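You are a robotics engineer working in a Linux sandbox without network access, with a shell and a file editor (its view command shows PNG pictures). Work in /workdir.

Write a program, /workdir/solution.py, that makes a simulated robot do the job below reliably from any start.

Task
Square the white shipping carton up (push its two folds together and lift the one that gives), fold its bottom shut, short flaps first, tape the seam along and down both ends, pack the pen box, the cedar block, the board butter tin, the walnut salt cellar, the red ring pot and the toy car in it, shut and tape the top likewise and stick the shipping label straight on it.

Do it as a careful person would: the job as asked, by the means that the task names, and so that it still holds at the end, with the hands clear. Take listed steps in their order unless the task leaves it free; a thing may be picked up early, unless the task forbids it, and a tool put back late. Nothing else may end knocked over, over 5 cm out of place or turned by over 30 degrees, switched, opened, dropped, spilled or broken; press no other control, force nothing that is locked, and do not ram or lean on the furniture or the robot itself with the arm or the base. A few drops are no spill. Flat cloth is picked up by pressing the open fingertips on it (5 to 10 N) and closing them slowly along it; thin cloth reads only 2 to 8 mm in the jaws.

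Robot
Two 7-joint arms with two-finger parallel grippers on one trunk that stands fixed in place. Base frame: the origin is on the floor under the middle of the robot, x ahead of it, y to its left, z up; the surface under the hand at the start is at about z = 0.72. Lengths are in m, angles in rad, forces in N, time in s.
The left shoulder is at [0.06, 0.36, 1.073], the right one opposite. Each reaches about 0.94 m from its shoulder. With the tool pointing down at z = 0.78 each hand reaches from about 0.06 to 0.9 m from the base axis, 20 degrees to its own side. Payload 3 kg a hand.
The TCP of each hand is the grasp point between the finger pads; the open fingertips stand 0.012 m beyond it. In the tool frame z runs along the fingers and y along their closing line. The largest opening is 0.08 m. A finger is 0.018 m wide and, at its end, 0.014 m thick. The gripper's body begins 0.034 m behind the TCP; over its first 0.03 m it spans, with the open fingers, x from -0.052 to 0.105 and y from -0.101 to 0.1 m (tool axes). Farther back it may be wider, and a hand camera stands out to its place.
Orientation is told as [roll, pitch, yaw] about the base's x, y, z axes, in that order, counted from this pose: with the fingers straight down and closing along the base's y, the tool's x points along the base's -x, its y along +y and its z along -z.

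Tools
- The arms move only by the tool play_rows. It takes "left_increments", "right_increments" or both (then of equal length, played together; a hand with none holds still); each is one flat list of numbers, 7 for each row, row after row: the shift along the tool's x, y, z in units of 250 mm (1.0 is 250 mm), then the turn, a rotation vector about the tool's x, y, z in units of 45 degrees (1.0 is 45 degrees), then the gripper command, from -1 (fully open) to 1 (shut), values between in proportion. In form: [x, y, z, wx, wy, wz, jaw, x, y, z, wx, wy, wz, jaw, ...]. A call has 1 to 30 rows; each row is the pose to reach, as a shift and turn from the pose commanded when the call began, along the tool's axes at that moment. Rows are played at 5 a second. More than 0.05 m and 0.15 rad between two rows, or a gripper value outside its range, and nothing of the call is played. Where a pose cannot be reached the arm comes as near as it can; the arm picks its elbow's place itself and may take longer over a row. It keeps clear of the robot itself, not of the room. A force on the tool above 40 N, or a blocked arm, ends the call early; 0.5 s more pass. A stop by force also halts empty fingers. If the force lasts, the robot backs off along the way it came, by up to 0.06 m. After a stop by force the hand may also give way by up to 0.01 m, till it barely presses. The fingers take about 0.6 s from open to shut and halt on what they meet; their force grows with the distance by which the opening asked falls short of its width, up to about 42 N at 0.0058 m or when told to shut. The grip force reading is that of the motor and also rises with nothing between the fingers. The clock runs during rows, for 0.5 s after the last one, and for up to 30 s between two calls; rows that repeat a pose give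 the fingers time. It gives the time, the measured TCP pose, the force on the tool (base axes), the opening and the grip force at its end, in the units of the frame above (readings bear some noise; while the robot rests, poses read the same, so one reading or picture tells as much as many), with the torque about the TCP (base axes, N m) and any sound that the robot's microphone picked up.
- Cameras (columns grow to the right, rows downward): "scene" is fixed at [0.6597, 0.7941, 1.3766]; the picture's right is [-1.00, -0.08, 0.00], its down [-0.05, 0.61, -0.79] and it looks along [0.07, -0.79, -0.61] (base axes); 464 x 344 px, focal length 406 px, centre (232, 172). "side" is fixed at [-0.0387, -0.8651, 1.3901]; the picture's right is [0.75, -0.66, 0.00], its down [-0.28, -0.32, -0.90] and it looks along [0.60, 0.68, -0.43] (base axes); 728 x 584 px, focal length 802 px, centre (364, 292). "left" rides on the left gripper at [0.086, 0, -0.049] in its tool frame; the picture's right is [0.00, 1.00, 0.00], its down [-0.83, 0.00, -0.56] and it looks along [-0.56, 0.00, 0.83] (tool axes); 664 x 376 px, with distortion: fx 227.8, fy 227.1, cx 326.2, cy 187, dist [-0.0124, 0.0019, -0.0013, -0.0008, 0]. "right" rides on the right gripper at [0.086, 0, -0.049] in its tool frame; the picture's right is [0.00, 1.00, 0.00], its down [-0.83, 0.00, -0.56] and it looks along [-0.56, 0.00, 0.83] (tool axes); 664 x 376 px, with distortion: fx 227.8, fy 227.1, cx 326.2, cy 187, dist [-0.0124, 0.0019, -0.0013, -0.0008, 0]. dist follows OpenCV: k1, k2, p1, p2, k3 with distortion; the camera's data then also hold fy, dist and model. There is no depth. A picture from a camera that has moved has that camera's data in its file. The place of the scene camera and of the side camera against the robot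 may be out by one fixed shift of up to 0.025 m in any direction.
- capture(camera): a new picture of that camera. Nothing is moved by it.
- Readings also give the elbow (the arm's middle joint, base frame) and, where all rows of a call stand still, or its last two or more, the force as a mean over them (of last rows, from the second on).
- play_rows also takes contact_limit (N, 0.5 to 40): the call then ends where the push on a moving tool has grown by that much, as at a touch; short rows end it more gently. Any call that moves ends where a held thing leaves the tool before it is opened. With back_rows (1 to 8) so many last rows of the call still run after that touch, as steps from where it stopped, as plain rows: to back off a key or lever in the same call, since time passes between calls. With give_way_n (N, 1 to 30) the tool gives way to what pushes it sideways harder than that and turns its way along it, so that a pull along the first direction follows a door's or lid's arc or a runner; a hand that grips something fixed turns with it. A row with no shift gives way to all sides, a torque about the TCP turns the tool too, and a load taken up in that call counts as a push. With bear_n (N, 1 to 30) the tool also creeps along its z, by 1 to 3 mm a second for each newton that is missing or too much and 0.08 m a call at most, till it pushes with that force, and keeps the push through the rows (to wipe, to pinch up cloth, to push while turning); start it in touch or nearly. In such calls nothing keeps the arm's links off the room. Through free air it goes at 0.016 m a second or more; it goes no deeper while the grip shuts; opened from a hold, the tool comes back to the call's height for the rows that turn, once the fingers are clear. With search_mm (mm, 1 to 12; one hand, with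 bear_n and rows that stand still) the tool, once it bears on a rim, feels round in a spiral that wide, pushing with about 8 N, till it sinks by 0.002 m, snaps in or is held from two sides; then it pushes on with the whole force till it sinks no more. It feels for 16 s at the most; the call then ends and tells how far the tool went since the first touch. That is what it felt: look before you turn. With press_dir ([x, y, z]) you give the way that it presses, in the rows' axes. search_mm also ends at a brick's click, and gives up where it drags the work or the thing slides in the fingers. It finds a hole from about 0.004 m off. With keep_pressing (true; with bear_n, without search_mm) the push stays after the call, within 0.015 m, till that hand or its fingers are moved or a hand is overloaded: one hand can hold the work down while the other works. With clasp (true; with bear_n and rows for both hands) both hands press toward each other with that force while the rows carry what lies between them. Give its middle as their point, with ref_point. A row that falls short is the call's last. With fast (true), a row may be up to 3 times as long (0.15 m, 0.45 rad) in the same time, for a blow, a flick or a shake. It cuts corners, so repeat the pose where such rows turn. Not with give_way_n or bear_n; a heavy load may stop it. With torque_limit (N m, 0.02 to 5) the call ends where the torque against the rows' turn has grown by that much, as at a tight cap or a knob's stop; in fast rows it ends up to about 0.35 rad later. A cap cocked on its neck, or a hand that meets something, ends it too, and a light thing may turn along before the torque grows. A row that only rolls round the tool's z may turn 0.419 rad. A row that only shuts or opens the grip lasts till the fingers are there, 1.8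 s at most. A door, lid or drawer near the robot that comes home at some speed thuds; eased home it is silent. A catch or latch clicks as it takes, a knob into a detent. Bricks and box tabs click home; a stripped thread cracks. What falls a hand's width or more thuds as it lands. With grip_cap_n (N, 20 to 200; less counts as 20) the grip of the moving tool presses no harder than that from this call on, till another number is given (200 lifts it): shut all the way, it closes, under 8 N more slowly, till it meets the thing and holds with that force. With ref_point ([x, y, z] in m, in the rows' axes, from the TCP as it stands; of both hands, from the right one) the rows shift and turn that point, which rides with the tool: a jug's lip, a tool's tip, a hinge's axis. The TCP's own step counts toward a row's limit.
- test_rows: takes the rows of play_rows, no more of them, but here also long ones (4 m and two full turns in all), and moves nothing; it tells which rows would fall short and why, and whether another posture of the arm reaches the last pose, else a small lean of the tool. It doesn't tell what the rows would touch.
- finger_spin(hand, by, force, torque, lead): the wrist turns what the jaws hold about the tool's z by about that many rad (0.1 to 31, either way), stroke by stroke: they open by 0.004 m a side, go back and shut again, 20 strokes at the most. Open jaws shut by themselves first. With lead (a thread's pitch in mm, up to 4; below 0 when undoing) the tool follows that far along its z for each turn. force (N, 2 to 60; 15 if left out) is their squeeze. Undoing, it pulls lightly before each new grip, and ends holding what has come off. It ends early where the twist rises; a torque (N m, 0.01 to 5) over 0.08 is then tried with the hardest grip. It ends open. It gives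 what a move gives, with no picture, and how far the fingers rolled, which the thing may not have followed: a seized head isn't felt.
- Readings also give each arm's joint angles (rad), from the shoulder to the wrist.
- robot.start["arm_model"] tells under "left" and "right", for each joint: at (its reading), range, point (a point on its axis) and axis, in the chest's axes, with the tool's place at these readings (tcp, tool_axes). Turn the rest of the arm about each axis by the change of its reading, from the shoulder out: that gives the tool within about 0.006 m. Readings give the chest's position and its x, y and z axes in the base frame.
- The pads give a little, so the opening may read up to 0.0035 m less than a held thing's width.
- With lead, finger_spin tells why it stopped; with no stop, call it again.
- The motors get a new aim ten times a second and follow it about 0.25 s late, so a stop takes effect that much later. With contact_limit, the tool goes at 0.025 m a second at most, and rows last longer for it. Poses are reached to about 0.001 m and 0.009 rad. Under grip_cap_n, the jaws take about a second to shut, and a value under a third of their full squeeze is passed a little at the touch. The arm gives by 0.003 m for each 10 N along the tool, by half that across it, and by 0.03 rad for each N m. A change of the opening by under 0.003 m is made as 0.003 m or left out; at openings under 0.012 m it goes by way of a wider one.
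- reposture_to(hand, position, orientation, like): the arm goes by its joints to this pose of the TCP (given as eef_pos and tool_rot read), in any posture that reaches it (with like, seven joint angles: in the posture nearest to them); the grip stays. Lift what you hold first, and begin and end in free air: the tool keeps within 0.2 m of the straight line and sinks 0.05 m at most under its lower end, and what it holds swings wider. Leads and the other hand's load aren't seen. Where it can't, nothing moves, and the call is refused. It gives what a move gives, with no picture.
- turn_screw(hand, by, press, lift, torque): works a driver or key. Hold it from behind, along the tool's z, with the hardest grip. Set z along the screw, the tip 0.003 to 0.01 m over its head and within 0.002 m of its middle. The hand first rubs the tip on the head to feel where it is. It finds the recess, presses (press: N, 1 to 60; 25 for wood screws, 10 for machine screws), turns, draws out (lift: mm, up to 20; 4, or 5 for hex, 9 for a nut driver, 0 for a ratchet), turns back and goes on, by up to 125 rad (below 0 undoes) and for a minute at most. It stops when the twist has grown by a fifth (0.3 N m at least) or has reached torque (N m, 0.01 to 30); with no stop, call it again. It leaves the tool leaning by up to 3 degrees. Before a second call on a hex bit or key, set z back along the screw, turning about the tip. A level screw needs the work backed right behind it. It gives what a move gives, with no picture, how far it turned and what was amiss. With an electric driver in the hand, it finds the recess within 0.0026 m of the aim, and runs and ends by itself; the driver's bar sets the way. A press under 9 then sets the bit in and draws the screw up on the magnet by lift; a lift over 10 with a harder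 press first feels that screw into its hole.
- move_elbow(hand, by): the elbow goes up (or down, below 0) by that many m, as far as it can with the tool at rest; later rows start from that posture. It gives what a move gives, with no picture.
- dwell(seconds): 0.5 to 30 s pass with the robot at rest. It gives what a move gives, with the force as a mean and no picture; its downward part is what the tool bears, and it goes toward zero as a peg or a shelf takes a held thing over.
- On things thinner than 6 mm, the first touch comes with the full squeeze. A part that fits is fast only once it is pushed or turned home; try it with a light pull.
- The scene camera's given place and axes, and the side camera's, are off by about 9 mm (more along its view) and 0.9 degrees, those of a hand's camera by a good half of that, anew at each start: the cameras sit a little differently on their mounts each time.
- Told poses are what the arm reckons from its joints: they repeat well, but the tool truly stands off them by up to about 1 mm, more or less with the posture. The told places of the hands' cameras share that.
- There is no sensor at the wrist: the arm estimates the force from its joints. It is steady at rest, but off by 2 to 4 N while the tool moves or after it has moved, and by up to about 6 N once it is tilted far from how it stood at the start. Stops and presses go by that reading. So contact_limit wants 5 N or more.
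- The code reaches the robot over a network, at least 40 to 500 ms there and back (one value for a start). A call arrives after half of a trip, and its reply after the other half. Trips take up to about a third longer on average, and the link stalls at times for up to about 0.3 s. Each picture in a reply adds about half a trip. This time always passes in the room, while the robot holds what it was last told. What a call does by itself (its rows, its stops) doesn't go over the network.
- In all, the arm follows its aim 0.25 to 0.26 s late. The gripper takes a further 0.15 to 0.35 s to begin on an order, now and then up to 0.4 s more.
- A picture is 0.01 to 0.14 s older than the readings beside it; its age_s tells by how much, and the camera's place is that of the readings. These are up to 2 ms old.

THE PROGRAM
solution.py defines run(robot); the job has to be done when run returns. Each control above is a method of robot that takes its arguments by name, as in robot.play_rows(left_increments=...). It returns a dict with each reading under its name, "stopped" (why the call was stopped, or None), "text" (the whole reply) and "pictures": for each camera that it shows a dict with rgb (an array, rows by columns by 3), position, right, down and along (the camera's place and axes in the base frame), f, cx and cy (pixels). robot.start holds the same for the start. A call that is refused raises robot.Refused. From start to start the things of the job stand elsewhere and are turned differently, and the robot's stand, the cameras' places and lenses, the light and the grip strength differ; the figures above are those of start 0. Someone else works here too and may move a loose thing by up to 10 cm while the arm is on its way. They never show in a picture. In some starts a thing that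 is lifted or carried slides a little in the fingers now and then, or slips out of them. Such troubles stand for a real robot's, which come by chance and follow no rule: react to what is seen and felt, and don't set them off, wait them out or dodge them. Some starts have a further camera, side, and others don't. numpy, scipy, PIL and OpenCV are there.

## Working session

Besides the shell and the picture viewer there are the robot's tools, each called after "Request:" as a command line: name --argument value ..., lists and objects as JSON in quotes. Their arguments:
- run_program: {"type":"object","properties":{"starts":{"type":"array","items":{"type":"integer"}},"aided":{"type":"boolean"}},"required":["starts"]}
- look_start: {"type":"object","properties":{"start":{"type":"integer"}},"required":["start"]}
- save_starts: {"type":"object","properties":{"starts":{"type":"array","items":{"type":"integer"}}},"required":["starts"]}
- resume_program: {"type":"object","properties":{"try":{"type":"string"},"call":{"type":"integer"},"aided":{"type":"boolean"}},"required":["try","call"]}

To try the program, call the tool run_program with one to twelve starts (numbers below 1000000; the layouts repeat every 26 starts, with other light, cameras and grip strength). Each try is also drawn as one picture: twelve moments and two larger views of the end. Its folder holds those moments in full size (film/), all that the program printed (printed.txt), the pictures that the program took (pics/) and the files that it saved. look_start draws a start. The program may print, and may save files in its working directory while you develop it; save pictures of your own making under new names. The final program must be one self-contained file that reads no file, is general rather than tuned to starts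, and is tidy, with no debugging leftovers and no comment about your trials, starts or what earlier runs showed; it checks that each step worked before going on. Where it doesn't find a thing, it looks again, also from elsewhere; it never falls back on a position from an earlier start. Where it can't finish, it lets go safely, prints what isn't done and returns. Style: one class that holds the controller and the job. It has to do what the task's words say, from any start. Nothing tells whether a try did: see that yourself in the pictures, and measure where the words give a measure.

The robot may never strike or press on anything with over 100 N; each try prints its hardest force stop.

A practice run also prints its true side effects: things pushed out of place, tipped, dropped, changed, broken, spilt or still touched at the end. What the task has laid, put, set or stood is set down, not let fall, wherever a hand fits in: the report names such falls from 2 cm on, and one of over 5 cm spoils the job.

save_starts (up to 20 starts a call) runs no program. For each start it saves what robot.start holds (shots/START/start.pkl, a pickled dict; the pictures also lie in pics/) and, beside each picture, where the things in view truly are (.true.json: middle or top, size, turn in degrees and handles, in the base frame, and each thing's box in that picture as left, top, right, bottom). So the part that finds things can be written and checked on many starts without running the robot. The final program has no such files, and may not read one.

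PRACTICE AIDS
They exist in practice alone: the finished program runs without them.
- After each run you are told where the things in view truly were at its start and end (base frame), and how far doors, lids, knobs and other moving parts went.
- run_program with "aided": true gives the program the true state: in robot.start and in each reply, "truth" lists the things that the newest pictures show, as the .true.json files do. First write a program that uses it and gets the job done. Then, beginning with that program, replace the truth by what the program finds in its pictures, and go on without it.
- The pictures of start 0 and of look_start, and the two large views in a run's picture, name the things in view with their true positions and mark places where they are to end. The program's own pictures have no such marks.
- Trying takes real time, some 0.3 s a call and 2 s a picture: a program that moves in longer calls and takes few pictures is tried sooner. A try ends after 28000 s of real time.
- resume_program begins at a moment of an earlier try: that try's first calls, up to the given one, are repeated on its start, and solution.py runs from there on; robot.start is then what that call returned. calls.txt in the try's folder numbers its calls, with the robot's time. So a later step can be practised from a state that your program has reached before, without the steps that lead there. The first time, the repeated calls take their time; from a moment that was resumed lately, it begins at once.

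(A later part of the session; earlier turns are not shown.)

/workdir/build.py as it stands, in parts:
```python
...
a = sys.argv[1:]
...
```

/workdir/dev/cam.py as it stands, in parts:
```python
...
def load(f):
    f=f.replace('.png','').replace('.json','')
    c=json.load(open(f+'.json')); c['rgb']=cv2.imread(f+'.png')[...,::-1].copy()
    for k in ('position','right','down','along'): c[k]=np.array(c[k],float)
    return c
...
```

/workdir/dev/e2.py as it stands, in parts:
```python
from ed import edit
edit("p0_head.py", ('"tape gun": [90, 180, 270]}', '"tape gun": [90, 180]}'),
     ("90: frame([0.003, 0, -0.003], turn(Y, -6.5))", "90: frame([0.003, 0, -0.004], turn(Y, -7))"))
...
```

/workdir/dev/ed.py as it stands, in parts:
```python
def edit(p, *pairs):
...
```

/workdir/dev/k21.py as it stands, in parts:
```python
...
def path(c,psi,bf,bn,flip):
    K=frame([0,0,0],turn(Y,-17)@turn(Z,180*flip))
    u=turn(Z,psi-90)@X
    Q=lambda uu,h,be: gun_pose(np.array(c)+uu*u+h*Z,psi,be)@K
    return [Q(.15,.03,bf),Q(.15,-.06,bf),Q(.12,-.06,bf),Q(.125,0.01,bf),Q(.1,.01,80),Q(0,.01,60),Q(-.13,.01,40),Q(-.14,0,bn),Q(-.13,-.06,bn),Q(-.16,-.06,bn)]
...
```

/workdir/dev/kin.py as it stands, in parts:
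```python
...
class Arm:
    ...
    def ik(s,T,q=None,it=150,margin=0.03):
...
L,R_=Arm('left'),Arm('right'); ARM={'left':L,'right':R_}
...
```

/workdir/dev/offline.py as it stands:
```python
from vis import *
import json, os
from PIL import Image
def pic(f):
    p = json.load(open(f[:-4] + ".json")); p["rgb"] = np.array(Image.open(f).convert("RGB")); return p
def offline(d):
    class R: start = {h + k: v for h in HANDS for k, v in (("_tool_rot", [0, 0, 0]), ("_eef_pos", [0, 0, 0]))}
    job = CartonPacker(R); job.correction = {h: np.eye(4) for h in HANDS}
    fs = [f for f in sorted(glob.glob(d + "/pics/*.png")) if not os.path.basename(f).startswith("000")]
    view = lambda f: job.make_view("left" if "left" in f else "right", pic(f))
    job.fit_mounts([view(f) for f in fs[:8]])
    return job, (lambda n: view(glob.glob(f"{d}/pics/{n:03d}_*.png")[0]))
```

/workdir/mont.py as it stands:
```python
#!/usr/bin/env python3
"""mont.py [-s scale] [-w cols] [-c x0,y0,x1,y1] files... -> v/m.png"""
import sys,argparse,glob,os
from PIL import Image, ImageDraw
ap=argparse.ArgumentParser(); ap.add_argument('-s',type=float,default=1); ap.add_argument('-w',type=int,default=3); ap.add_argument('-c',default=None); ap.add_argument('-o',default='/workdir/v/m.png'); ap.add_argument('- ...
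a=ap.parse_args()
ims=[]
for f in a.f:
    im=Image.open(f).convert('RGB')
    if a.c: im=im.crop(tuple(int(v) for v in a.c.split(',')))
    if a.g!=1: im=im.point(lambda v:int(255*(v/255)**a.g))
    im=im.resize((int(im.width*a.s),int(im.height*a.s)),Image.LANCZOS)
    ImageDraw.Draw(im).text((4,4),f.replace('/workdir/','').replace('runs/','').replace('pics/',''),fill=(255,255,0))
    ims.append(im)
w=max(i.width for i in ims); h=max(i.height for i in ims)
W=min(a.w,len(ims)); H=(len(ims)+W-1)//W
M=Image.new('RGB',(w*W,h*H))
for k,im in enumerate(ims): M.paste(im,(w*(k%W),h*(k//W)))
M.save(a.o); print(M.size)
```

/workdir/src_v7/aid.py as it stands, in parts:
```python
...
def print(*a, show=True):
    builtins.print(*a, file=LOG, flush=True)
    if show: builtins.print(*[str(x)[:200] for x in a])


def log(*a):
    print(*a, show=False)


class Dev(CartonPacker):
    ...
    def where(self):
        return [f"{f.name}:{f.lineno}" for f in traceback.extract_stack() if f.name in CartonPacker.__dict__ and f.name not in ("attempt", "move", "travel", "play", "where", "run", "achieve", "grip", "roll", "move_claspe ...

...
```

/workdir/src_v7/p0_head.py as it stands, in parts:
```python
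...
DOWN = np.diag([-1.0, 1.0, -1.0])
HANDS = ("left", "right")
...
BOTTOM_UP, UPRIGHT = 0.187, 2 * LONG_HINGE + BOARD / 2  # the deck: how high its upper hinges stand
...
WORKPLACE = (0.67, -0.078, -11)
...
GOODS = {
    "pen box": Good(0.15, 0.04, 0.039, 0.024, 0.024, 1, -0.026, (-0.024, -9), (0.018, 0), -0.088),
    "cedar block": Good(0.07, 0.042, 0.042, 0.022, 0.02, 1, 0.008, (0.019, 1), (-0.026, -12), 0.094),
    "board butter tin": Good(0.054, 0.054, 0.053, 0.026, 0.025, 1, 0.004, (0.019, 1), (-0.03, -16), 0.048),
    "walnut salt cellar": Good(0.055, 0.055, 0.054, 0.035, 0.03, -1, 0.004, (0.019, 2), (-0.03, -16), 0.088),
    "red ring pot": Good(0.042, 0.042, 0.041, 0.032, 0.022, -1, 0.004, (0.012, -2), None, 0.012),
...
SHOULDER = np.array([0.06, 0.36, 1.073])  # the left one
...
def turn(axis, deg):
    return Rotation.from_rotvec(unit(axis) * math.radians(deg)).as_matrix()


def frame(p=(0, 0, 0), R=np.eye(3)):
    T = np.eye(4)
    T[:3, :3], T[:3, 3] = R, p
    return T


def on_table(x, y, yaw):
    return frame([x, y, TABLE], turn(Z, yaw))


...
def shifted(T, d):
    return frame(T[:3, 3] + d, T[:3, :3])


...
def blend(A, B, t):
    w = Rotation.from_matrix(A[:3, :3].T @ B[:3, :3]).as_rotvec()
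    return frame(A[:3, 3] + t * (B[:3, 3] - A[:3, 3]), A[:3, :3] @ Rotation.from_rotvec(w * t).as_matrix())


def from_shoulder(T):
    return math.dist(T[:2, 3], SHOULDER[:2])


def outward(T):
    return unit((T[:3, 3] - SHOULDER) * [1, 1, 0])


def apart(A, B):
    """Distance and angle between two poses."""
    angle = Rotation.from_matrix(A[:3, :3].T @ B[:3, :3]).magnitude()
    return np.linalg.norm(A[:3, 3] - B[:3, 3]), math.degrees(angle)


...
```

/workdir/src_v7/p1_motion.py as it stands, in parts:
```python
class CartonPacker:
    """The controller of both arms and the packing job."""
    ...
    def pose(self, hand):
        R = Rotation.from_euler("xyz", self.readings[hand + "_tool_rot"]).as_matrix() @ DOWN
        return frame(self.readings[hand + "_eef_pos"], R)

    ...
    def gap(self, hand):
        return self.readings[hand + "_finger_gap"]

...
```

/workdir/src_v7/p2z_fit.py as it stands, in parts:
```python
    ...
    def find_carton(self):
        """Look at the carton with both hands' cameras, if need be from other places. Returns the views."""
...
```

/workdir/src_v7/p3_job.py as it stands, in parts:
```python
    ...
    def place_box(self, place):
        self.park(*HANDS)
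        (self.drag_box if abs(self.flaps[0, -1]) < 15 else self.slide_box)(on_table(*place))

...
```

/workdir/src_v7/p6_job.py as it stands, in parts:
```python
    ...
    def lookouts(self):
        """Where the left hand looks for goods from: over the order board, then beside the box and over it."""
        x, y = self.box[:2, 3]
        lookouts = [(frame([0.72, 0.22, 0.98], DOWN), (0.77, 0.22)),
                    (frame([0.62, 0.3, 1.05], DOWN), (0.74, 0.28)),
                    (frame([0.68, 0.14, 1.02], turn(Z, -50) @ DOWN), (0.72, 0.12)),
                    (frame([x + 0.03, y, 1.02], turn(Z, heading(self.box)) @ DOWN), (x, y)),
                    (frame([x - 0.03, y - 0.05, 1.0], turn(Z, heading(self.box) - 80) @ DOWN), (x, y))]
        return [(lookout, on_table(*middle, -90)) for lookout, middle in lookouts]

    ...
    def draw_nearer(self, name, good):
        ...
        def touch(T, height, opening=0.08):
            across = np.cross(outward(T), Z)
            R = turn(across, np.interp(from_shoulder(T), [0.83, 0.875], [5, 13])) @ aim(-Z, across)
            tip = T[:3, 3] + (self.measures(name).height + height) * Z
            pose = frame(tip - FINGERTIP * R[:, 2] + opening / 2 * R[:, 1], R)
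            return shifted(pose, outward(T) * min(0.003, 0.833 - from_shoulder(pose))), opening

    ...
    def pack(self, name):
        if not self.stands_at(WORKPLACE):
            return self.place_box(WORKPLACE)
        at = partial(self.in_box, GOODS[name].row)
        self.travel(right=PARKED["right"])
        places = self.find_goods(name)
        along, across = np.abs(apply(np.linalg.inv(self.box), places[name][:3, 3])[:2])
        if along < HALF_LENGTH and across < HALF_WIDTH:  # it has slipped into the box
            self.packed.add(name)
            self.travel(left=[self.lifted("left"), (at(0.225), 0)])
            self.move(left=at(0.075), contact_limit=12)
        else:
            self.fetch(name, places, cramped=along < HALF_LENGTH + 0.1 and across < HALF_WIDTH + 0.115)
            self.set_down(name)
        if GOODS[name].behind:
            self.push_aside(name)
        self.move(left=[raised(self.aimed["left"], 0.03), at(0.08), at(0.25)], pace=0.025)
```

```bash
cd /workdir/dev && cat > mkstate.py <<'E'
"""mkstate.py RUNDIR STEP CALL npacked"""
from offline import *
d, step, call, n = sys.argv[1], int(sys.argv[2]), int(sys.argv[3]), int(sys.argv[4])
job, view = offline(d)
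job.shear = 74; job.box = on_table(*WORKPLACE); job.deck = UPRIGHT
job.packed = set(list(GOODS)[:n])
state = {k: v for k, v in job.__dict__.items() if k not in ("robot", "readings", "views", "unload", "aimed", "opening")}
pickle.dump({**state, "calls": call}, open(f"{d}/state_{step}.pkl", "wb"))
print(job.white, job.tube)
E
python3 mkstate.py /workdir/runs/091_start1047 14 337 3; cd ..; python3 - <<'E'
import json,glob
import numpy as np
for n in (407,410,413,416,444,447,450,453,456,460,471,474,477,480):
    p=json.load(open(glob.glob(f'runs/091_start1047/pics/{n}_left.json')[0]))
    print(n, np.round(p['position'],3), np.round(p['along'],2), np.round(p['right'],2))
E
python3 mont.py -s 0.6 -w 3 runs/091_start1047/pics/{392,395,407,410,413,416}_left.png
```

```text
{'left': array([4.6611, 0.0235, 0.116 ], dtype=float32), 'right': array([4.8045, 0.0242, 0.0814], dtype=float32)} [[ 1.      0.0031  0.      0.6895]
 [-0.0031  1.      0.     -0.0617]
 [ 0.      0.      1.      0.72  ]
 [ 0.      0.      0.      1.    ]]
407 [0.533 0.3   1.098] [ 0.56 -0.   -0.83] [0. 1. 0.]
410 [0.634 0.22  1.028] [ 0.56 -0.   -0.83] [0. 1. 0.]
413 [0.533 0.3   1.098] [ 0.56 -0.   -0.83] [0. 1. 0.]
416 [0.624 0.205 1.068] [ 0.36 -0.43 -0.83] [ 0.77  0.64 -0.  ]
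444 [0.534 0.3   1.098] [ 0.56 -0.   -0.83] [0.01 1.   0.  ]
447 [0.633 0.22  1.028] [ 0.56 -0.   -0.83] [0.01 1.   0.  ]
450 [0.533 0.3   1.098] [ 0.56 -0.   -0.83] [0.01 1.   0.  ]
453 [0.624 0.206 1.068] [ 0.36 -0.43 -0.83] [ 0.77  0.64 -0.  ]
456 [ 0.615 -0.063  1.068] [ 0.55 -0.11 -0.83] [0.19 0.98 0.  ]
460 [ 0.641 -0.043  1.048] [-0.01 -0.56 -0.83] [ 1.   -0.02  0.  ]
471 [0.533 0.3   1.098] [ 0.56 -0.   -0.83] [ 0.  1. -0.]
474 [0.633 0.219 1.028] [ 0.56 -0.   -0.83] [ 0.  1. -0.]
477 [0.533 0.3   1.098] [ 0.56 -0.   -0.83] [ 0.  1. -0.]
480 [0.624 0.205 1.068] [ 0.36 -0.43 -0.83] [ 0.77  0.64 -0.  ]
(1194, 450)
```

View /workdir/v/m.png

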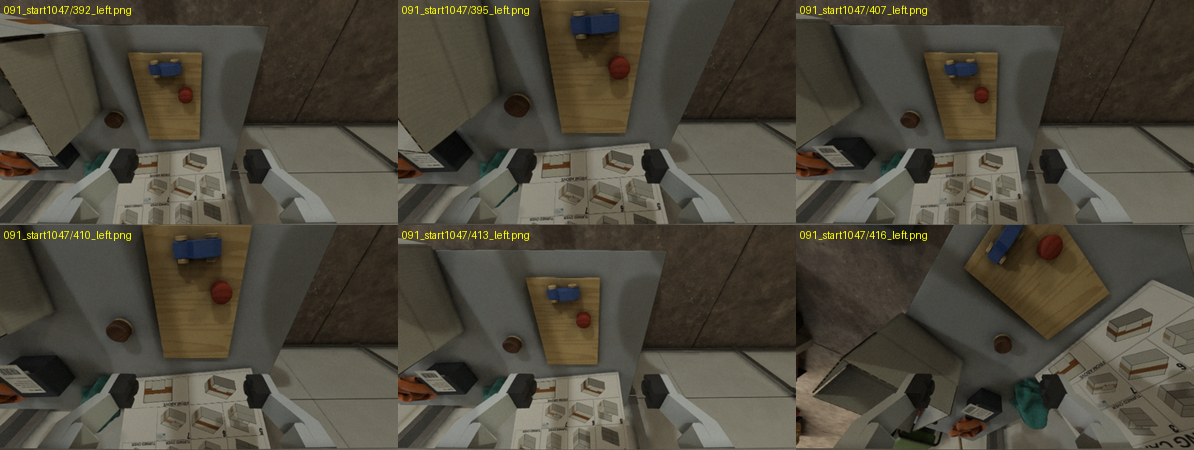

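```bash
cd /workdir && python3 build.py -r 91:1047 14 -l 14 -c "
_ach = job.achieve
def first(step):
    globals()['TRIES']=5
    return _ach(step)
job.achieve = first
_pack = job.pack
def pack(name):
    job.tries = max(job.tries, 1)
    return _pack(name)
job.pack = pack
"
```

```text
resume 091_start1047 call 337
```

Request:
resume_program --try "091_start1047" --call 337 --aided true

```text
start 1047: the program crashed; ended at 666 s after 0 calls; force stops 0; side effects: none; picture: runs/092_start1047/film.png
truly, at the start (base frame, m): white shipping carton middle [0.69, -0.063, 0.722], turned -90.0 degrees; pen box middle [0.887, 0.225, 0.747], turned -89.0 degrees; white shipping carton inside top [0.645, -0.062, 0.808], turned -90.0 degrees; cedar block middle [0.72, 0.181, 0.746], turned -93.0 degrees; board butter tin middle [0.805, 0.273, 0.748], turned -90.0 degrees; walnut salt cellar middle [0.805, 0.179, 0.753], turned -90.0 degrees; red ring pot middle [0.72, 0.275, 0.752], turned -90.0 degrees; toy car middle [0.645, 0.225, 0.752], turned -86.0 degrees; shipping label middle [0.949, -0.26, 0.795], turned -87.0 degrees; white shipping carton back wall middle [0.689, -0.232, 0.732], turned to 178.0 degrees (shut 90.0, open 0.0); white shipping carton back bottom flap middle [0.595, -0.232, 0.732], turned to 0.0 degrees (shut 90.0, open 0.0); white shipping carton right wall middle [0.689, -0.268, 0.725], turned to 2.0 degrees (shut 90.0, open 0.0); white shipping carton right bottom flap middle [0.599, -0.267, 0.725], turned to -0.0 degrees (shut 90.0, open 0.0); white shipping carton front bottom flap middle [0.596, -0.062, 0.722], turned to 0.0 degrees (shut 90.0, open 0.0); white shipping carton back top flap middle [0.783, -0.233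, 0.732], turned to 0.0 degrees (shut 90.0, open 0.0); white shipping carton left wall middle [0.69, -0.027, 0.729], turned to 2.0 degrees (shut 90.0, open 0.0)
truly, at the end (base frame, m): white shipping carton middle [0.647, -0.163, 0.772], turned 169.0 degrees; pen box middle [0.59, -0.068, 0.739], turned -80.0 degrees; white shipping carton inside top [0.664, -0.078, 0.728], turned 169.0 degrees; cedar block middle [0.764, -0.062, 0.738], turned -94.0 degrees; board butter tin middle [0.716, -0.059, 0.74], turned -100.0 degrees; walnut salt cellar middle [0.821, 0.031, 0.739], turned 119.0 degrees; red ring pot middle [0.72, 0.275, 0.752], turned -90.0 degrees; toy car middle [0.645, 0.225, 0.752], turned -86.0 degrees; shipping label middle [0.949, -0.26, 0.795], turned -87.0 degrees; white shipping carton front top flap middle [0.647, -0.164, 0.866], turned to -0.7 degrees (shut 90.0, open 0.0); white shipping carton back top flap middle [0.681, 0.007, 0.866], turned to 0.2 degrees (shut 90.0, open 0.0); white shipping carton right top flap middle [0.545, -0.055, 0.862], turned to -0.0 degrees (shut 90.0, open 0.0); red tape gun middle [0.742, -0.456, 0.749], turned -2.0 degrees; order board middle [0.765, 0.225, 0.727], turned -90.0 degrees; white shipping carton back wall middle [0.681, 0.007, 0.772], turned to 90.2 degrees (shut 90.0, open 0.0); white shipping carton right wall middle [0.545, -0.054, 0.772], turned to 89.8 degrees (shut 90.0, open 0.0)
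truly, parts that move: white shipping carton back wall turns from 90 (shut) to 0 (open) degrees: 178 at the start, 45.1 to 178 on the way, 90.2 at the end; white shipping carton back bottom flap turns from 90 (shut) to 0 (open) degrees: 0 at the start, -0.3 to 90.3 on the way, 90.1 at the end; white shipping carton right wall turns from 90 (shut) to 0 (open) degrees: 2 at the start, 2 to 134.9 on the way, 89.8 at the end; white shipping carton right bottom flap turns from 90 (shut) to 0 (open) degrees: -0 at the start, -0 to 123.5 on the way, 89.8 at the end; white shipping carton front bottom flap turns from 90 (shut) to 0 (open) degrees: 0 at the start, -1.7 to 90.3 on the way, 90.1 at the end; white shipping carton back top flap turns from 90 (shut) to 0 (open) degrees: 0 at the start, 0 to 0.4 on the way, 0.2 at the end; white shipping carton left wall turns from 90 (shut) to 0 (open) degrees: 2 at the start, 2 to 90.8 on the way, 89.8 at the end; white shipping carton left bottom flap turns from 90 (shut) to 0 (open) degrees: 0 at the start, -0.1 to 123.2 on the way, 89.8 at the end
Traceback (most recent call last):
  File "solution.py", line 1681, in run
    if not ONLY: job.run()
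                 ~~~~~~~^^
  File "solution.py", line 1550, in run
    if any(earlier.needed for earlier in undone) or not self.achieve(step):
                                                        ~~~~~~~~~~~~^^^^^^
  File "<string>", line 5, in first
  File "solution.py", line 1666, in achieve
    self.save(k)
    ~~~~~~~~~^^^
  File "solution.py", line 1656, in save
    pickle.dump({**state, "calls": self.calls}, open(f"state_{name}.pkl", "wb"))
    ~~~~~~~~~~~^^^^^^^^^^^^^^^^^^^^^^^^^^^^^^^^^^^^^^^^^^^^^^^^^^^^^^^^^^^^^^^^^
_pickle.PicklingError: Can't pickle <function first at 0x7f7e2778d3a0>: import of module '<run_path>' failed
```

```bash
cd /workdir && cat > exp/tries1.txt <<'E'
def pack(self, name, _pack=CartonPacker.pack):
    self.tries = max(self.tries, 1)
    return _pack(self, name)
Dev.pack = pack
E
python3 build.py -r 91:1047 14 -l 14 -c "$(cat exp/tries1.txt)"
```

```text
resume 091_start1047 call 337
```

Request:
resume_program --try "091_start1047" --call 337 --aided true

```text
start 1047: the program ran to its end; ended at 917 s after 148 calls; force stops 0; side effects: none; picture: runs/093_start1047/film.png
truly, at the start (base frame, m): white shipping carton middle [0.69, -0.063, 0.722], turned -90.0 degrees; pen box middle [0.887, 0.225, 0.747], turned -89.0 degrees; white shipping carton inside top [0.645, -0.062, 0.808], turned -90.0 degrees; cedar block middle [0.72, 0.181, 0.746], turned -93.0 degrees; board butter tin middle [0.805, 0.273, 0.748], turned -90.0 degrees; walnut salt cellar middle [0.805, 0.179, 0.753], turned -90.0 degrees; red ring pot middle [0.72, 0.275, 0.752], turned -90.0 degrees; toy car middle [0.645, 0.225, 0.752], turned -86.0 degrees; shipping label middle [0.949, -0.26, 0.795], turned -87.0 degrees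; white shipping carton back wall middle [0.689, -0.232, 0.732], turned to 178.0 degrees (shut 90.0, open 0.0); white shipping carton back bottom flap middle [0.595, -0.232, 0.732], turned to 0.0 degrees (shut 90.0, open 0.0); white shipping carton right wall middle [0.689, -0.268, 0.725], turned to 2.0 degrees (shut 90.0, open 0.0); white shipping carton right bottom flap middle [0.599, -0.267, 0.725], turned to -0.0 degrees (shut 90.0, open 0.0); white shipping carton front bottom flap middle [0.596, -0.062, 0.722], turned to 0.0 degrees (shut 90.0, open 0.0); white shipping carton back top flap middle [0.783, -0.233, 0.732], turned to 0.0 degrees (shut 90.0, open 0.0); white shipping carton left wall middle [0.69, -0.027, 0.729], turned to 2.0 degrees (shut 90.0, open 0.0)
truly, at the end (base frame, m): white shipping carton middle [0.633, -0.272, 0.772], turned 169.0 degrees; pen box middle [0.576, -0.177, 0.739], turned -80.0 degrees; white shipping carton inside top [0.65, -0.187, 0.728], turned 169.0 degrees; cedar block middle [0.75, -0.17, 0.738], turned -94.0 degrees; board butter tin middle [0.702, -0.166, 0.74], turned -100.0 degrees; walnut salt cellar middle [0.821, 0.031, 0.739], turned 119.0 degrees; red ring pot middle [0.72, 0.275, 0.752], turned -90.0 degrees; toy car middle [0.645, 0.225, 0.752], turned -86.0 degrees; shipping label middle [0.949, -0.26, 0.795], turned -87.0 degrees; white shipping carton front top flap middle [0.633, -0.272, 0.866], turned to -0.2 degrees (shut 90.0, open 0.0); white shipping carton right top flap middle [0.53, -0.163, 0.862], turned to -0.0 degrees (shut 90.0, open 0.0); white shipping carton left top flap middle [0.77, -0.211, 0.862], turned to -1.0 degrees (shut 90.0, open 0.0); white shipping carton right wall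 middle [0.53, -0.163, 0.772], turned to 89.8 degrees (shut 90.0, open 0.0); white shipping carton back top flap middle [0.667, -0.102, 0.866], turned to 0.2 degrees (shut 90.0, open 0.0); white shipping carton front bottom flap middle [0.642, -0.23, 0.722], turned to 90.0 degrees (shut 90.0, open 0.0); red tape gun middle [0.742, -0.456, 0.749], turned -2.0 degrees
truly, parts that move: white shipping carton back wall turns from 90 (shut) to 0 (open) degrees: 178 at the start, 90.2 to 178 on the way, 90.2 at the end; white shipping carton back bottom flap turns from 90 (shut) to 0 (open) degrees: 0 at the start, 0 to 90.1 on the way, 90 at the end; white shipping carton right wall turns from 90 (shut) to 0 (open) degrees: 2 at the start, 2 to 89.8 on the way, 89.8 at the end; white shipping carton right bottom flap turns from 90 (shut) to 0 (open) degrees: -0 at the start, -0 to 89.8 on the way, 89.8 at the end; white shipping carton front bottom flap turns from 90 (shut) to 0 (open) degrees: 0 at the start, 0 to 90.1 on the way, 90 at the end; white shipping carton back top flap turns from 90 (shut) to 0 (open) degrees: 0 at the start, 0 to 0.2 on the way, 0.2 at the end; white shipping carton left wall turns from 90 (shut) to 0 (open) degrees: 2 at the start, 2 to 89.8 on the way, 89.8 at the end; white shipping carton front top flap turns from 90 (shut) to 0 (open) degrees: -0.7 at the start, -0.7 to 0.2 on the way, -0.2 at the end
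While trying to pack the walnut salt cellar: the left hand fell short by 0.046 m and 5 degrees
While trying to pack the walnut salt cellar: the left hand fell short by 0.055 m and 6 degrees
While trying to pack the walnut salt cellar: the left hand fell short by 0.052 m and 6 degrees
-- 14 pack the walnut salt cellar: 5 tries, call 480
Not done: pack the walnut salt cellar.
== end call=485 t=917 real=294
```

```bash
cd /workdir && grep -n -E "spot walnut|STOP|home_in|draw_nearer" runs/093_start1047/log.txt | cut -c1-260; sed -n 1,60p dev/kin.py
```

```text
13:   spot walnut salt cellar 0.58 [0.821  0.0318 0.72  ] -90.0 tip180 ([0.821, 0.031, 0.739], 119.0, 180)
29:   spot walnut salt cellar 0.49 [0.8218 0.0317 0.72  ] -90.0 tip180 ([0.821, 0.031, 0.739], 119.0, 180)
34:   spot walnut salt cellar 0.47 [0.8232 0.0317 0.72  ] -90.0 tip180 ([0.821, 0.031, 0.739], 119.0, 180)
37:   spot walnut salt cellar 0.43 [0.822  0.0315 0.72  ] -90.0 tip180 ([0.821, 0.031, 0.739], 119.0, 180)
39:   STOP 370 the left hand fell short by 0.046 m and 5 degrees {'left': [0.661, 1.141, 0.091, 0.394, -0.082, 1.607, 0.407]}
42:   STOP 371 the left hand fell short by 0.023 m and 0 degrees {'left': [0.66, 1.11, 0.091, 0.436, -0.08, 1.599, 0.407], 'right': [-0.019, -0.265, -0.065, 2.353, -0.017, 1.045, -0.072]}
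44:   STOP 372 the left hand fell short by 0.018 m and 0 degrees {'left': [0.663, 1.103, 0.077, 0.431, -0.068, 1.607, 0.405]}
69:   spot walnut salt cellar 0.6 [0.821  0.0317 0.72  ] -90.0 tip180 ([0.821, 0.031, 0.739], 119.0, 180)
85:   spot walnut salt cellar 0.48 [0.8218 0.0317 0.72  ] -90.0 tip180 ([0.821, 0.031, 0.739], 119.0, 180)
90:   spot walnut salt cellar 0.42 [0.8232 0.031  0.72  ] -90.0 tip180 ([0.821, 0.031, 0.739], 119.0, 180)
93:   spot walnut salt cellar 0.47 [0.822  0.0315 0.72  ] -90.0 tip180 ([0.821, 0.031, 0.739], 119.0, 180)
95:   STOP 420 the left hand fell short by 0.055 m and 6 degrees {'left': [0.639, 1.086, 0.113, 0.496, -0.099, 1.562, 0.384]}
98:   STOP 421 the left hand fell short by 0.022 m and 0 degrees {'left': [0.642, 1.105, 0.108, 0.44, -0.096, 1.595, 0.379], 'right': [-0.136, -0.26, 0.049, 2.346, 0.01, 1.054, -0.093]}
100:   STOP 422 the left hand fell short by 0.012 m and 0 degrees {'left': [0.646, 1.061, 0.086, 0.492, -0.075, 1.588, 0.377]}
125:   spot walnut salt cellar 0.61 [0.821  0.0317 0.72  ] -90.0 tip180 ([0.821, 0.031, 0.739], 119.0, 180)
141:   spot walnut salt cellar 0.47 [0.8225 0.0317 0.72  ] -90.0 tip180 ([0.821, 0.031, 0.739], 119.0, 180)
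146:   spot walnut salt cellar 0.44 [0.8233 0.031  0.72  ] -90.0 tip180 ([0.821, 0.031, 0.739], 119.0, 180)
149:   spot walnut salt cellar 0.46 [0.8228 0.0315 0.72  ] -90.0 tip180 ([0.821, 0.031, 0.739], 119.0, 180)
151:   STOP 470 the left hand fell short by 0.052 m and 6 degrees {'left': [0.654, 1.082, 0.072, 0.503, -0.063, 1.557, 0.384]}
154:   STOP 471 the left hand fell short by 0.021 m and 0 degrees {'left': [0.658, 1.129, 0.07, 0.391, -0.063, 1.621, 0.379], 'right': [-0.124, -0.265, 0.033, 2.339, 0.01, 1.065, -0.093]}
156:   STOP 472 the left hand fell short by 0.011 m and 0 degrees {'left': [0.656, 1.049, 0.059, 0.511, -0.051, 1.583, 0.379]}
import pickle, numpy as np, math
from scipy.spatial.transform import Rotation as Rot
from base import *
S=pickle.load(open('/workdir/shots/9/start.pkl','rb'))
AM=S['arm_model']; CH=np.array([0,0,1.073])
def rod(a,t):
    K=np.array([[0,-a[2],a[1]],[a[2],0,-a[0]],[-a[1],a[0],0]])
    return np.eye(3)+math.sin(t)*K+(1-math.cos(t))*K@K
class Arm:
    def __init__(s,h):
        m=AM[h]; s.h=h
        s.at=np.array(m['at']); s.lo,s.hi=np.array(m['range']).T
        s.pt=np.array(m['point'])+CH; s.ax=np.array([unit(a) for a in m['axis']])
        s.T0=frame(np.array(m['tcp'])+CH,Rot.from_matrix(np.array(m['tool_axes']).T).as_matrix())
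    def fk(s,q,full=False):
        R=np.eye(3); p=np.zeros(3); P=[];A=[]
        for i in range(7):
            P.append(R@s.pt[i]+p); A.append(R@s.ax[i])
            Ri=rod(s.ax[i],q[i]-s.at[i]); p=p+R@(s.pt[i]-Ri@s.pt[i]); R=R@Ri
        T=frame(p,R)@s.T0
        return (T,np.array(P),np.array(A)) if full else T
    def ik(s,T,q=None,it=150,margin=0.03):
        q=np.array(s.at if q is None else q,float)
        for k in range(it):
            F,P,A=s.fk(q,True)
            e=np.r_[T[:3,3]-F[:3,3],0.3*Rot.from_matrix(T[:3,:3]@F[:3,:3].T).as_rotvec()]
            if np.linalg.norm(e)<3e-4 and k>8: break
            J=np.vstack([np.cross(A,F[:3,3]-P).T,0.3*A.T])
            Ji=J.T@np.linalg.inv(J@J.T+1e-3*np.eye(6)*min(1,np.linalg.norm(e)*10+0.01))
            mid=(s.lo+s.hi)/2; u=(q-mid)/((s.hi-s.lo)/2)
            d=Ji@e+(np.eye(7)-Ji@J)@(-0.15*u**5)*(k<it*0.6)
            d*=min(1,0.25/np.abs(d).max())
            q=np.clip(q+d,s.lo+margin,s.hi-margin)
        F=s.fk(q); return q,apart(F,T)
    def best(s,T,n=12,seed=0):
        r=np.random.default_rng(seed); out=[]
        for k in range(n):
            q,(d,a)=s.ik(T,s.at if k==0 else np.clip(s.at+r.normal(0,0.9,7),s.lo,s.hi))
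            if d<0.002 and a<0.02: out.append((min((q-s.lo).min(),(s.hi-q).min()),q))
        return sorted(out,key=lambda x:np.linalg.norm(x[1]-s.at))
    def track(s,Ts,q=None):
        q=np.array(s.at if q is None else q); A=s.fk(q); res=[]
        for T in Ts:
            d,a=apart(A,T); n=max(1,math.ceil(max(d/0.05,a/0.2))); worst=0
            for i in range(n):
                q,(d,a)=s.ik(blend(A,T,(i+1)/n),q,it=40); worst=max(worst,d+0.1*a)
            res.append((q.copy(),worst)); A=T
        return res
L,R_=Arm('left'),Arm('right'); ARM={'left':L,'right':R_}
if __name__=='__main__':
    print(R_.fk([-0.147, 0.74, -0.12, 1.344, 0.035, 1.255, -0.262]).round(3))
    head=np.array([0.62+0.032,-0.25+0.176,0.95])
    for T in [cam_pose(head+[-0.015,0.02,0.13],head+[-0.01,0,0],-Y),cam_pose(head+[-0.015,0.08,0.10],head+[-0.01,0,0],Y),cam_pose(head+[-0.015,0.08,0.10],head+[-0.01,0,0],-Y)]:
        print(T.round(2), L.track([T]))
```

```bash
cd /workdir/dev && cat > reachmap.py <<'E'
import numpy as np
from kin import L
import vis
from vis import *
print(L.lo, L.hi)
def ok(T):
    q,(d,a)=L.ik(T,[0.5,0.9,0.09,0.9,0,1.5,0.3],it=80,margin=0.05)
    return d<0.002 and a<0.02
for az in (5,-10,-23,-35):
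    o=turn(Z,az)@X
    print("azimuth",az)
    for z in (0.75,0.8,0.85,0.9,0.95,0.98,1.02,1.05):
        row=[]
        for lean in (0,7,15,25):
            lo,hi=0.6,1.0
            for _ in range(8):
                m=(lo+hi)/2
                p=SHOULDER*[1,1,0]+m*o+z*Z
                if ok(frame(p,turn(np.cross(o,Z),lean)@turn(Z,-20)@DOWN)): lo=m
                else: hi=m
            row.append(round(lo,3))
        print("  ",z,row)
E
timeout 550 python3 reachmap.py; grep -n "def match" -A48 ../src/p2z_fit.py
```

```text
[-2.8623 -1.7279 -2.8623  0.1047 -2.8623 -0.576  -3.6477] [2.8623 1.7279 2.8623 3.0369 2.8623 3.1241 2.0769]
azimuth 5
   0.75 [0.798, 0.822, 0.844, 0.866]
   0.8 [0.805, 0.83, 0.853, 0.877]
   0.85 [0.808, 0.833, 0.858, 0.884]
   0.9 [0.808, 0.833, 0.859, 0.887]
   0.95 [0.803, 0.83, 0.858, 0.887]
   0.98 [0.8, 0.825, 0.855, 0.886]
   1.02 [0.792, 0.819, 0.848, 0.881]
   1.05 [0.784, 0.812, 0.842, 0.877]
azimuth -10
   0.75 [0.8, 0.822, 0.844, 0.867]
   0.8 [0.805, 0.83, 0.853, 0.877]
   0.85 [0.808, 0.833, 0.858, 0.884]
   0.9 [0.808, 0.833, 0.859, 0.887]
   0.95 [0.803, 0.83, 0.856, 0.887]
   0.98 [0.8, 0.827, 0.855, 0.886]
   1.02 [0.792, 0.819, 0.848, 0.881]
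   1.05 [0.784, 0.812, 0.842, 0.877]
azimuth -23
   0.75 [0.798, 0.822, 0.844, 0.866]
   0.8 [0.806, 0.828, 0.853, 0.878]
   0.85 [0.808, 0.833, 0.858, 0.884]
   0.9 [0.808, 0.833, 0.859, 0.887]
   0.95 [0.803, 0.83, 0.856, 0.887]
   0.98 [0.8, 0.825, 0.855, 0.886]
   1.02 [0.792, 0.819, 0.848, 0.881]
   1.05 [0.784, 0.812, 0.842, 0.877]
azimuth -35
   0.75 [0.8, 0.822, 0.844, 0.867]
   0.8 [0.806, 0.83, 0.853, 0.877]
   0.85 [0.808, 0.833, 0.858, 0.884]
   0.9 [0.808, 0.833, 0.859, 0.887]
   0.95 [0.803, 0.83, 0.856, 0.887]
   0.98 [0.8, 0.825, 0.855, 0.886]
   1.02 [0.792, 0.819, 0.848, 0.881]
   1.05 [0.784, 0.812, 0.842, 0.877]
301:    def match(self, view, name, tip, T, reach, turns, step):
302-        """The shift and turn of a thing from T at which its colours fit the picture best."""
303-        hulls, is_round = self.hulls(name, tip), not any(solid[2] for solid in SOLIDS[name])
304-        level = T[2, 3] + np.mean([corners[:, 2].mean() for _, corners in hulls])
305-        size = int((max(np.hypot(*corners.T[:2]).max() + np.ptp(corners[:, 2]) for _, corners in hulls) + 0.02) / step)
306-        steps = int(reach / step)
307-        grid = np.mgrid[-size - steps:size + steps + 1, -size - steps:size + steps + 1].transpose(1, 2, 0) * step
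308-        pixels = self.project(view, np.dstack([T[:2, 3] + grid, np.full(grid.shape[:2], level)]))
309-        tones, clear = self.sample(view.tones, pixels) - self.white[view.hand], self.sample(view.clear, pixels)
310-        likeness = {colour: clear * self.likeness(tones, colour) for colour, _ in hulls if colour}
311-        edges = self.edge_directions(tones * [1, 2, 2], step, 0.015) * clear[..., None]
312-        best = Sighting(-1, T, tip)
313-        for angle in [0] if is_round and tip != 90 else turns:
314-            turned = frame(T[:3, 3], turn(Z, angle) @ T[:3, :3])
315-            masks, fits = self.paint(view, hulls, turned, level, step, size), []
316-            for colour in likeness:
317-                mask = sum(mask for shown, mask in masks if shown == colour)
318-                core, halo = (cv2.GaussianBlur(mask, (0, 0), blur / step) for blur in (0.0015, 0.006))
319-                kernel = core - 0.7 * halo
320-                if mask.sum() * step ** 2 > 0.00005:
321-                    fits.append(cv2.matchTemplate(likeness[colour], kernel / np.sum(kernel * mask), cv2.TM_CCORR))
322-            score = np.mean(fits, 0) * (0.9 if tip else 1)
323-            if is_round:  # it has to show its rim as well, or on its side its outline
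324-                rim = self.edge_directions(sum(mask for _, mask in masks[0 if tip == 90 else -1:]), step, 1)
325-                score *= np.maximum(cv2.matchTemplate(edges, rim / np.linalg.norm(rim, axis=2).sum(), cv2.TM_CCORR), 0)
326-            i, j = np.unravel_index(score.argmax(), score.shape)
327-            if score[i, j] > best.score:
328-                best = Sighting(score[i, j], shifted(turned, step * np.array([i - steps, j - steps, 0])), tip)
329-        return best
330-
331-    def coverage(self, view, colour, points):
332-        """The share of these points that has that colour, over the last axis of points."""
333-        pixels = self.project(view, points)
334-        likeness = self.likeness(self.sample(view.tones, pixels) - self.white[view.hand], colour)
335-        return np.mean(likeness * self.sample(view.clear, pixels), -1)
336-
337-    def spot(self, view, name, near, reach):
338-        """The best sighting of a thing within reach of a pose. After a mishap it may have tipped over."""
339-        sightings, mishap = [], self.tries if name in GOODS else self.gun_rest is not None
340-        turns = range(-80, 90, 10) if name == "shipping label" else range(0, 360, 10)  # a feeder faces the robot
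341-        start = frame([*near[:2, 3], TABLE + BOARD_TOP * (name in GOODS)], near[:3, :3])
342-        for tip in [0] + (TIPS.get(name, []) if mishap else []):
343-            match = partial(self.match, view, name, tip)
344-            T = match(start, reach, turns, 0.003).pose
345-            if name in GOODS and any(2 * np.abs(apply(np.linalg.inv(self.board), T[:3, 3])[:2]) > BOARD_SIZE):
346-                T = raised(T, -BOARD_TOP)
347-            T = match(T, 0.02, np.arange(-8, 9, 4), 0.0015).pose
348-            sightings.append(match(T, 0.004, np.arange(-3, 3.1, 0.75), 0.0007))
349-        return max(sightings, key=lambda sighting: sighting.score)
```

```bash
cd /workdir && sed -n 8,46p runs/093_start1047/log.txt | cut -c1-220
```

```text
[344 677s] sight:756 | l [0.62,0.301,1.05] e[0.2,0.6,-0.3] F[1,-2,-1] g0.0799 
[345 678s] look:388 | l [0.62,0.3,1.05] e[0.2,-0.2,-0.3] F[1,-2,-2] g0.0799 
   spot order board 0.88 [0.7625 0.226  0.72  ] -90.0 tip0 ([0.765, 0.225, 0.727], -90.0, 0)
[347 681s] sight:756 | l [0.72,0.221,0.98] e[-0.1,1.1,0.3] F[0,-1,1] g0.0799 
[348 683s] look:388 | l [0.721,0.22,0.979] e[0.9,0.5,-0.7] F[0,-1,0] g0.0799 
   spot walnut salt cellar 0.58 [0.821  0.0318 0.72  ] -90.0 tip180 ([0.821, 0.031, 0.739], 119.0, 180)
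   spot red ring pot 0.94 [0.719  0.2762 0.735 ] -90.0 tip0 ([0.72, 0.275, 0.752], -90.0, 0)
   spot toy car 1.0 [0.644 0.226 0.735] -86.0 tip0 ([0.645, 0.225, 0.752], -86.0, 0)
[350 686s] park:323 | l [0.52,0.28,1.059] e[0.2,-0.3,-1.0] F[1,-1,0] g0.0799 
[351 688s] drag_box:885 | r [0.647,-0.163,0.967] e[0.5,0.4,0.1] F[-1,0,0] g0.0400 
[352 692s] drag_box:886 | r [0.647,-0.165,0.893] e[1.2,-0.9,0.8] F[1,-1,1] g0.0400 
[353 695s] drag_box:887 | r [0.647,-0.164,0.892] e[1.1,-0.4,0.1] F[0,-1,2] g0.0034 
[354 696s] drag_box:887 | r [0.647,-0.164,0.892] e[1.1,-0.4,0.1] F[0,-1,1] g0.0034 
[355 699s] drag_box:888 | r [0.625,-0.272,0.892] e[1.0,-0.6,0.0] F[0,2,0] g0.0034 
[356 700s] drag_box:890 | r [0.625,-0.272,0.892] e[1.0,-0.5,0.0] F[0,2,0] g0.0403 
[357 702s] park:323 | r [0.519,-0.4,1.059] e[-0.6,-0.2,-0.8] F[-1,1,1] g0.0799 
[358 704s] sight:756 | l [0.621,0.3,1.05] e[0.8,0.4,0.1] F[-1,-1,0] g0.0799 
[359 705s] look:388 | l [0.62,0.3,1.05] e[0.5,-0.1,-0.2] F[0,-1,-1] g0.0799 
   spot order board 0.89 [0.7625 0.226  0.72  ] -90.0 tip0 ([0.765, 0.225, 0.727], -90.0, 0)
[361 708s] sight:756 | l [0.72,0.222,0.98] e[-0.3,1.9,0.2] F[-1,-2,0] g0.0799 
[362 710s] look:388 | l [0.72,0.22,0.98] e[0.0,-0.1,0.0] F[-1,-1,1] g0.0799 
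   spot walnut salt cellar 0.49 [0.8218 0.0317 0.72  ] -90.0 tip180 ([0.821, 0.031, 0.739], 119.0, 180)
   spot red ring pot 0.94 [0.7183 0.2762 0.735 ] -90.0 tip0 ([0.72, 0.275, 0.752], -90.0, 0)
   spot toy car 1.0 [0.644 0.226 0.735] -86.0 tip0 ([0.645, 0.225, 0.752], -86.0, 0)
[364 712s] sight:756 | l [0.62,0.3,1.049] e[0.4,0.5,-1.2] F[-1,-2,0] g0.0799 
[365 713s] look:388 | l [0.62,0.3,1.05] e[0.3,-0.0,-0.4] F[-1,-2,1] g0.0799 
   spot walnut salt cellar 0.47 [0.8232 0.0317 0.72  ] -90.0 tip180 ([0.821, 0.031, 0.739], 119.0, 180)
[367 716s] sight:756 | l [0.681,0.14,1.019] e[0.7,0.0,-0.6] F[0,-3,2] g0.0799 
[368 717s] look:388 | l [0.681,0.14,1.019] e[0.6,0.1,-0.9] F[0,-3,2] g0.0799 
   spot walnut salt cellar 0.43 [0.822  0.0315 0.72  ] -90.0 tip180 ([0.821, 0.031, 0.739], 119.0, 180)
[370 720s] sight:756 | l [0.673,-0.139,1.018] e[0.0,0.0,0.0] F[1,-1,1] g0.0799 
   STOP 370 the left hand fell short by 0.046 m and 5 degrees {'left': [0.661, 1.141, 0.091, 0.394, -0.082, 1.607, 0.407]}
While trying to pack the walnut salt cellar: the left hand fell short by 0.046 m and 5 degrees
[371 722s] let_go:353 | l [0.672,-0.138,1.026] e[0.0,0.0,0.0] F[0,-3,2] g0.0799 | r [0.519,-0.4,1.075] e[0.0,0.0,0.0] F[1,-1,-1] g0.0799 
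   STOP 371 the left hand fell short by 0.023 m and 0 degrees {'left': [0.66, 1.11, 0.091, 0.436, -0.08, 1.599, 0.407], 'right': [-0.019, -0.265, -0.065, 2.353, -0.017, 1.045, -0.072]}
[372 723s] reset:328 | l [0.671,-0.137,1.032] e[0.0,0.0,0.0] F[0,-3,2] g0.0799 
   STOP 372 the left hand fell short by 0.018 m and 0 degrees {'left': [0.663, 1.103, 0.077, 0.431, -0.068, 1.607, 0.405]}
[374 728s] reset:328 | r [0.519,-0.4,1.075] e[0.0,-0.1,0.0] F[-1,-1,0] g0.0799 
[376 730s] rise:319 | l [0.52,0.28,1.06] e[0.0,0.3,0.1] F[0,-1,2] g0.0799 | r [0.52,-0.4,1.06] e[-0.4,-0.1,-0.1] F[0,0,1] g0.0799 
```

```bash
cd /workdir && cat > /tmp/e.py <<'E'
import sys; sys.path.insert(0,'/workdir/dev')
from ed import edit
edit('p0_head.py', ('''def apart(A, B):''', '''def within(T, reach):
    """The pose, drawn toward the left shoulder if it lies farther from it than that."""
    return shifted(T, min(0.0, reach - from_shoulder(T)) * outward(T))


def apart(A, B):'''))
edit('p6_job.py',
('''        return [(lookout, on_table(*middle, -90)) for lookout, middle in lookouts]''',
 '''        return [(within(lookout, 0.78), on_table(*middle, -90)) for lookout, middle in lookouts]'''),
('''            return shifted(pose, outward(T) * min(0.003, 0.833 - from_shoulder(pose))), opening''',
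 '''            return within(shifted(pose, 0.003 * outward(T)), 0.833), opening'''),
('''            return self.place_box(WORKPLACE)
''', '''            self.place_box(WORKPLACE)
            self.find_carton()
'''))
E
cat dev/ed.py; python3 /tmp/e.py; diff -r src src_v7; python3 build.py -r 91:1047 14 -l 17 -c "$(cat exp/tries1.txt)"
```

```text
def edit(p, *pairs):
    p="/workdir/src/"+p; s=open(p).read()
    for a,b in pairs:
        if isinstance(a,tuple):
            i=s.index(a[0]); j=s.index(a[1],i) if a[1] else len(s); s=s[:i]+b+s[j:]
        else:
            assert s.count(a)==1,(p,a,s.count(a)); s=s.replace(a,b)
    open(p,"w").write(s)
diff -r src/p0_head.py src_v7/p0_head.py
177,181d176
< def within(T, reach):
<     """The pose, drawn toward the left shoulder if it lies farther from it than that."""
<     return shifted(T, min(0.0, reach - from_shoulder(T)) * outward(T))
< 
< 
diff -r src/p6_job.py src_v7/p6_job.py
11c11
<         return [(within(lookout, 0.78), on_table(*middle, -90)) for lookout, middle in lookouts]
---
>         return [(lookout, on_table(*middle, -90)) for lookout, middle in lookouts]
94c94
<             return within(shifted(pose, 0.003 * outward(T)), 0.833), opening
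---
>             return shifted(pose, outward(T) * min(0.003, 0.833 - from_shoulder(pose))), opening
195,196c195
<             self.place_box(WORKPLACE)
<             self.find_carton()
---
>             return self.place_box(WORKPLACE)
resume 091_start1047 call 337
```

Request:
resume_program --try "091_start1047" --call 337 --aided true

```text
start 1047: the program ran to its end; ended at 911 s after 133 calls; force stops 0; side effects: none; picture: runs/094_start1047/film.png
truly, at the start (base frame, m): white shipping carton middle [0.69, -0.063, 0.722], turned -90.0 degrees; pen box middle [0.887, 0.225, 0.747], turned -89.0 degrees; white shipping carton inside top [0.645, -0.062, 0.808], turned -90.0 degrees; cedar block middle [0.72, 0.181, 0.746], turned -93.0 degrees; board butter tin middle [0.805, 0.273, 0.748], turned -90.0 degrees; walnut salt cellar middle [0.805, 0.179, 0.753], turned -90.0 degrees; red ring pot middle [0.72, 0.275, 0.752], turned -90.0 degrees; toy car middle [0.645, 0.225, 0.752], turned -86.0 degrees; shipping label middle [0.949, -0.26, 0.795], turned -87.0 degrees; white shipping carton back wall middle [0.689, -0.232, 0.732], turned to 178.0 degrees (shut 90.0, open 0.0); white shipping carton back bottom flap middle [0.595, -0.232, 0.732], turned to 0.0 degrees (shut 90.0, open 0.0); white shipping carton right wall middle [0.689, -0.268, 0.725], turned to 2.0 degrees (shut 90.0, open 0.0); white shipping carton right bottom flap middle [0.599, -0.267, 0.725], turned to -0.0 degrees (shut 90.0, open 0.0); white shipping carton front bottom flap middle [0.596, -0.062, 0.722], turned to 0.0 degrees (shut 90.0, open 0.0); white shipping carton back top flap middle [0.783, -0.233, 0.732], turned to 0.0 degrees (shut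 90.0, open 0.0); white shipping carton left wall middle [0.69, -0.027, 0.729], turned to 2.0 degrees (shut 90.0, open 0.0)
truly, at the end (base frame, m): white shipping carton middle [0.653, -0.165, 0.772], turned 169.0 degrees; pen box middle [0.586, -0.068, 0.739], turned -89.0 degrees; walnut salt cellar middle [0.751, -0.12, 0.746], turned 91.0 degrees; red ring pot middle [0.674, -0.112, 0.741], turned -147.0 degrees; toy car middle [0.648, -0.048, 0.743], turned -102.0 degrees; shipping label middle [0.949, -0.26, 0.795], turned -87.0 degrees; white shipping carton front top flap middle [0.653, -0.165, 0.866], turned to -0.1 degrees (shut 90.0, open 0.0); white shipping carton back top flap middle [0.687, 0.005, 0.866], turned to 0.2 degrees (shut 90.0, open 0.0); white shipping carton right top flap middle [0.55, -0.055, 0.862], turned to -0.0 degrees (shut 90.0, open 0.0); red tape gun middle [0.742, -0.456, 0.749], turned -2.0 degrees; order board middle [0.765, 0.225, 0.727], turned -90.0 degrees; white shipping carton back wall middle [0.687, 0.006, 0.772], turned to 90.2 degrees (shut 90.0, open 0.0); white shipping carton right wall middle [0.55, -0.055, 0.772], turned to 89.8 degrees (shut 90.0, open 0.0); white shipping carton left top flap middle [0.79, -0.104, 0.862], turned to -1.0 degrees (shut 90.0, open 0.0)
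truly, parts that move: white shipping carton back wall turns from 90 (shut) to 0 (open) degrees: 178 at the start, 90.2 to 178 on the way, 90.2 at the end; white shipping carton back bottom flap turns from 90 (shut) to 0 (open) degrees: 0 at the start, 0 to 90.1 on the way, 90.1 at the end; white shipping carton right wall turns from 90 (shut) to 0 (open) degrees: 2 at the start, 2 to 89.8 on the way, 89.8 at the end; white shipping carton right bottom flap turns from 90 (shut) to 0 (open) degrees: -0 at the start, -0 to 89.8 on the way, 89.8 at the end; white shipping carton front bottom flap turns from 90 (shut) to 0 (open) degrees: 0 at the start, 0 to 90.1 on the way, 90.1 at the end; white shipping carton back top flap turns from 90 (shut) to 0 (open) degrees: 0 at the start, 0 to 0.2 on the way, 0.2 at the end; white shipping carton left wall turns from 90 (shut) to 0 (open) degrees: 2 at the start, 2 to 89.8 on the way, 89.8 at the end; white shipping carton front top flap turns from 90 (shut) to 0 (open) degrees: -0.7 at the start, -0.7 to 0 on the way, -0.1 at the end
The job is done.
== end call=470 t=911 real=281
```

```bash
cd /workdir; cat > exp/stress.txt <<'E'
rng = np.random.default_rng(int(np.asarray(job.robot.start["pictures"]["left"]["rgb"], np.int64).sum()))
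def play(self, rows, _play=Dev.play, dropped=set(), rng=rng, **o):
    w = self.where()
    if (self.step.startswith("pack") and "left" in rows and w and w[-1].startswith("set_down") and len(rows["left"]) > 12
            and self.step not in dropped and self.gap("left") > 0.012):
        dropped.add(self.step)
        if rng.random() < 0.7:
            path = rows["left"]
            k = int(rng.integers(3, len(path) - 2 if rng.random() < 0.4 else max(5, len(path) * 0.55)))
            tilt = rng.uniform(-6, 6)
            new = [(T @ frame(R=turn(Y, tilt * np.clip(i - k + 4, 0, 4))), g if i < k - 1 else 0.08) for i, (T, g) in enumerate(path[:k + 2])]
            new = [new[0]] + [x for a, b in zip(new, new[1:]) for x in (((blend(a[0], b[0], 0.5), a[1]), b) if apart(a[0], b[0])[1] > 8.3 else (b,))]
            _play(self, {"left": new + [new[-1]] * 2}, **o)
            log("DROP", self.step, k, len(path), round(tilt * 4), path[k][0][:3, 3].round(3))
            self.aimed = {h: self.pose(h) for h in HANDS}
            return "test drop"
    return _play(self, rows, **o)
Dev.play = play
def steps(self, _steps=Dev.steps):
    return [s._replace(needed=False) if s.words.startswith("pack") else s for s in _steps(self)]
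Dev.steps = steps
E
python3 build.py -c "$(cat exp/stress.txt)" && python3 - <<'E'
import pickle
s=pickle.load(open('/workdir/shots/9/start.pkl','rb')); print(s['pictures'].keys(), type(s['pictures']['left']['rgb']))
E
python3 build.py -r 91:1047 14 -l 15 -c "$(cat exp/tries1.txt; sed 's/rng.random() < 0.7/True/' exp/stress.txt | sed 's/^rng = .*/rng = np.random.default_rng(1)/')"
```

```text
dict_keys(['scene', 'right', 'left', 'side']) <class 'numpy.ndarray'>
resume 091_start1047 call 337
```

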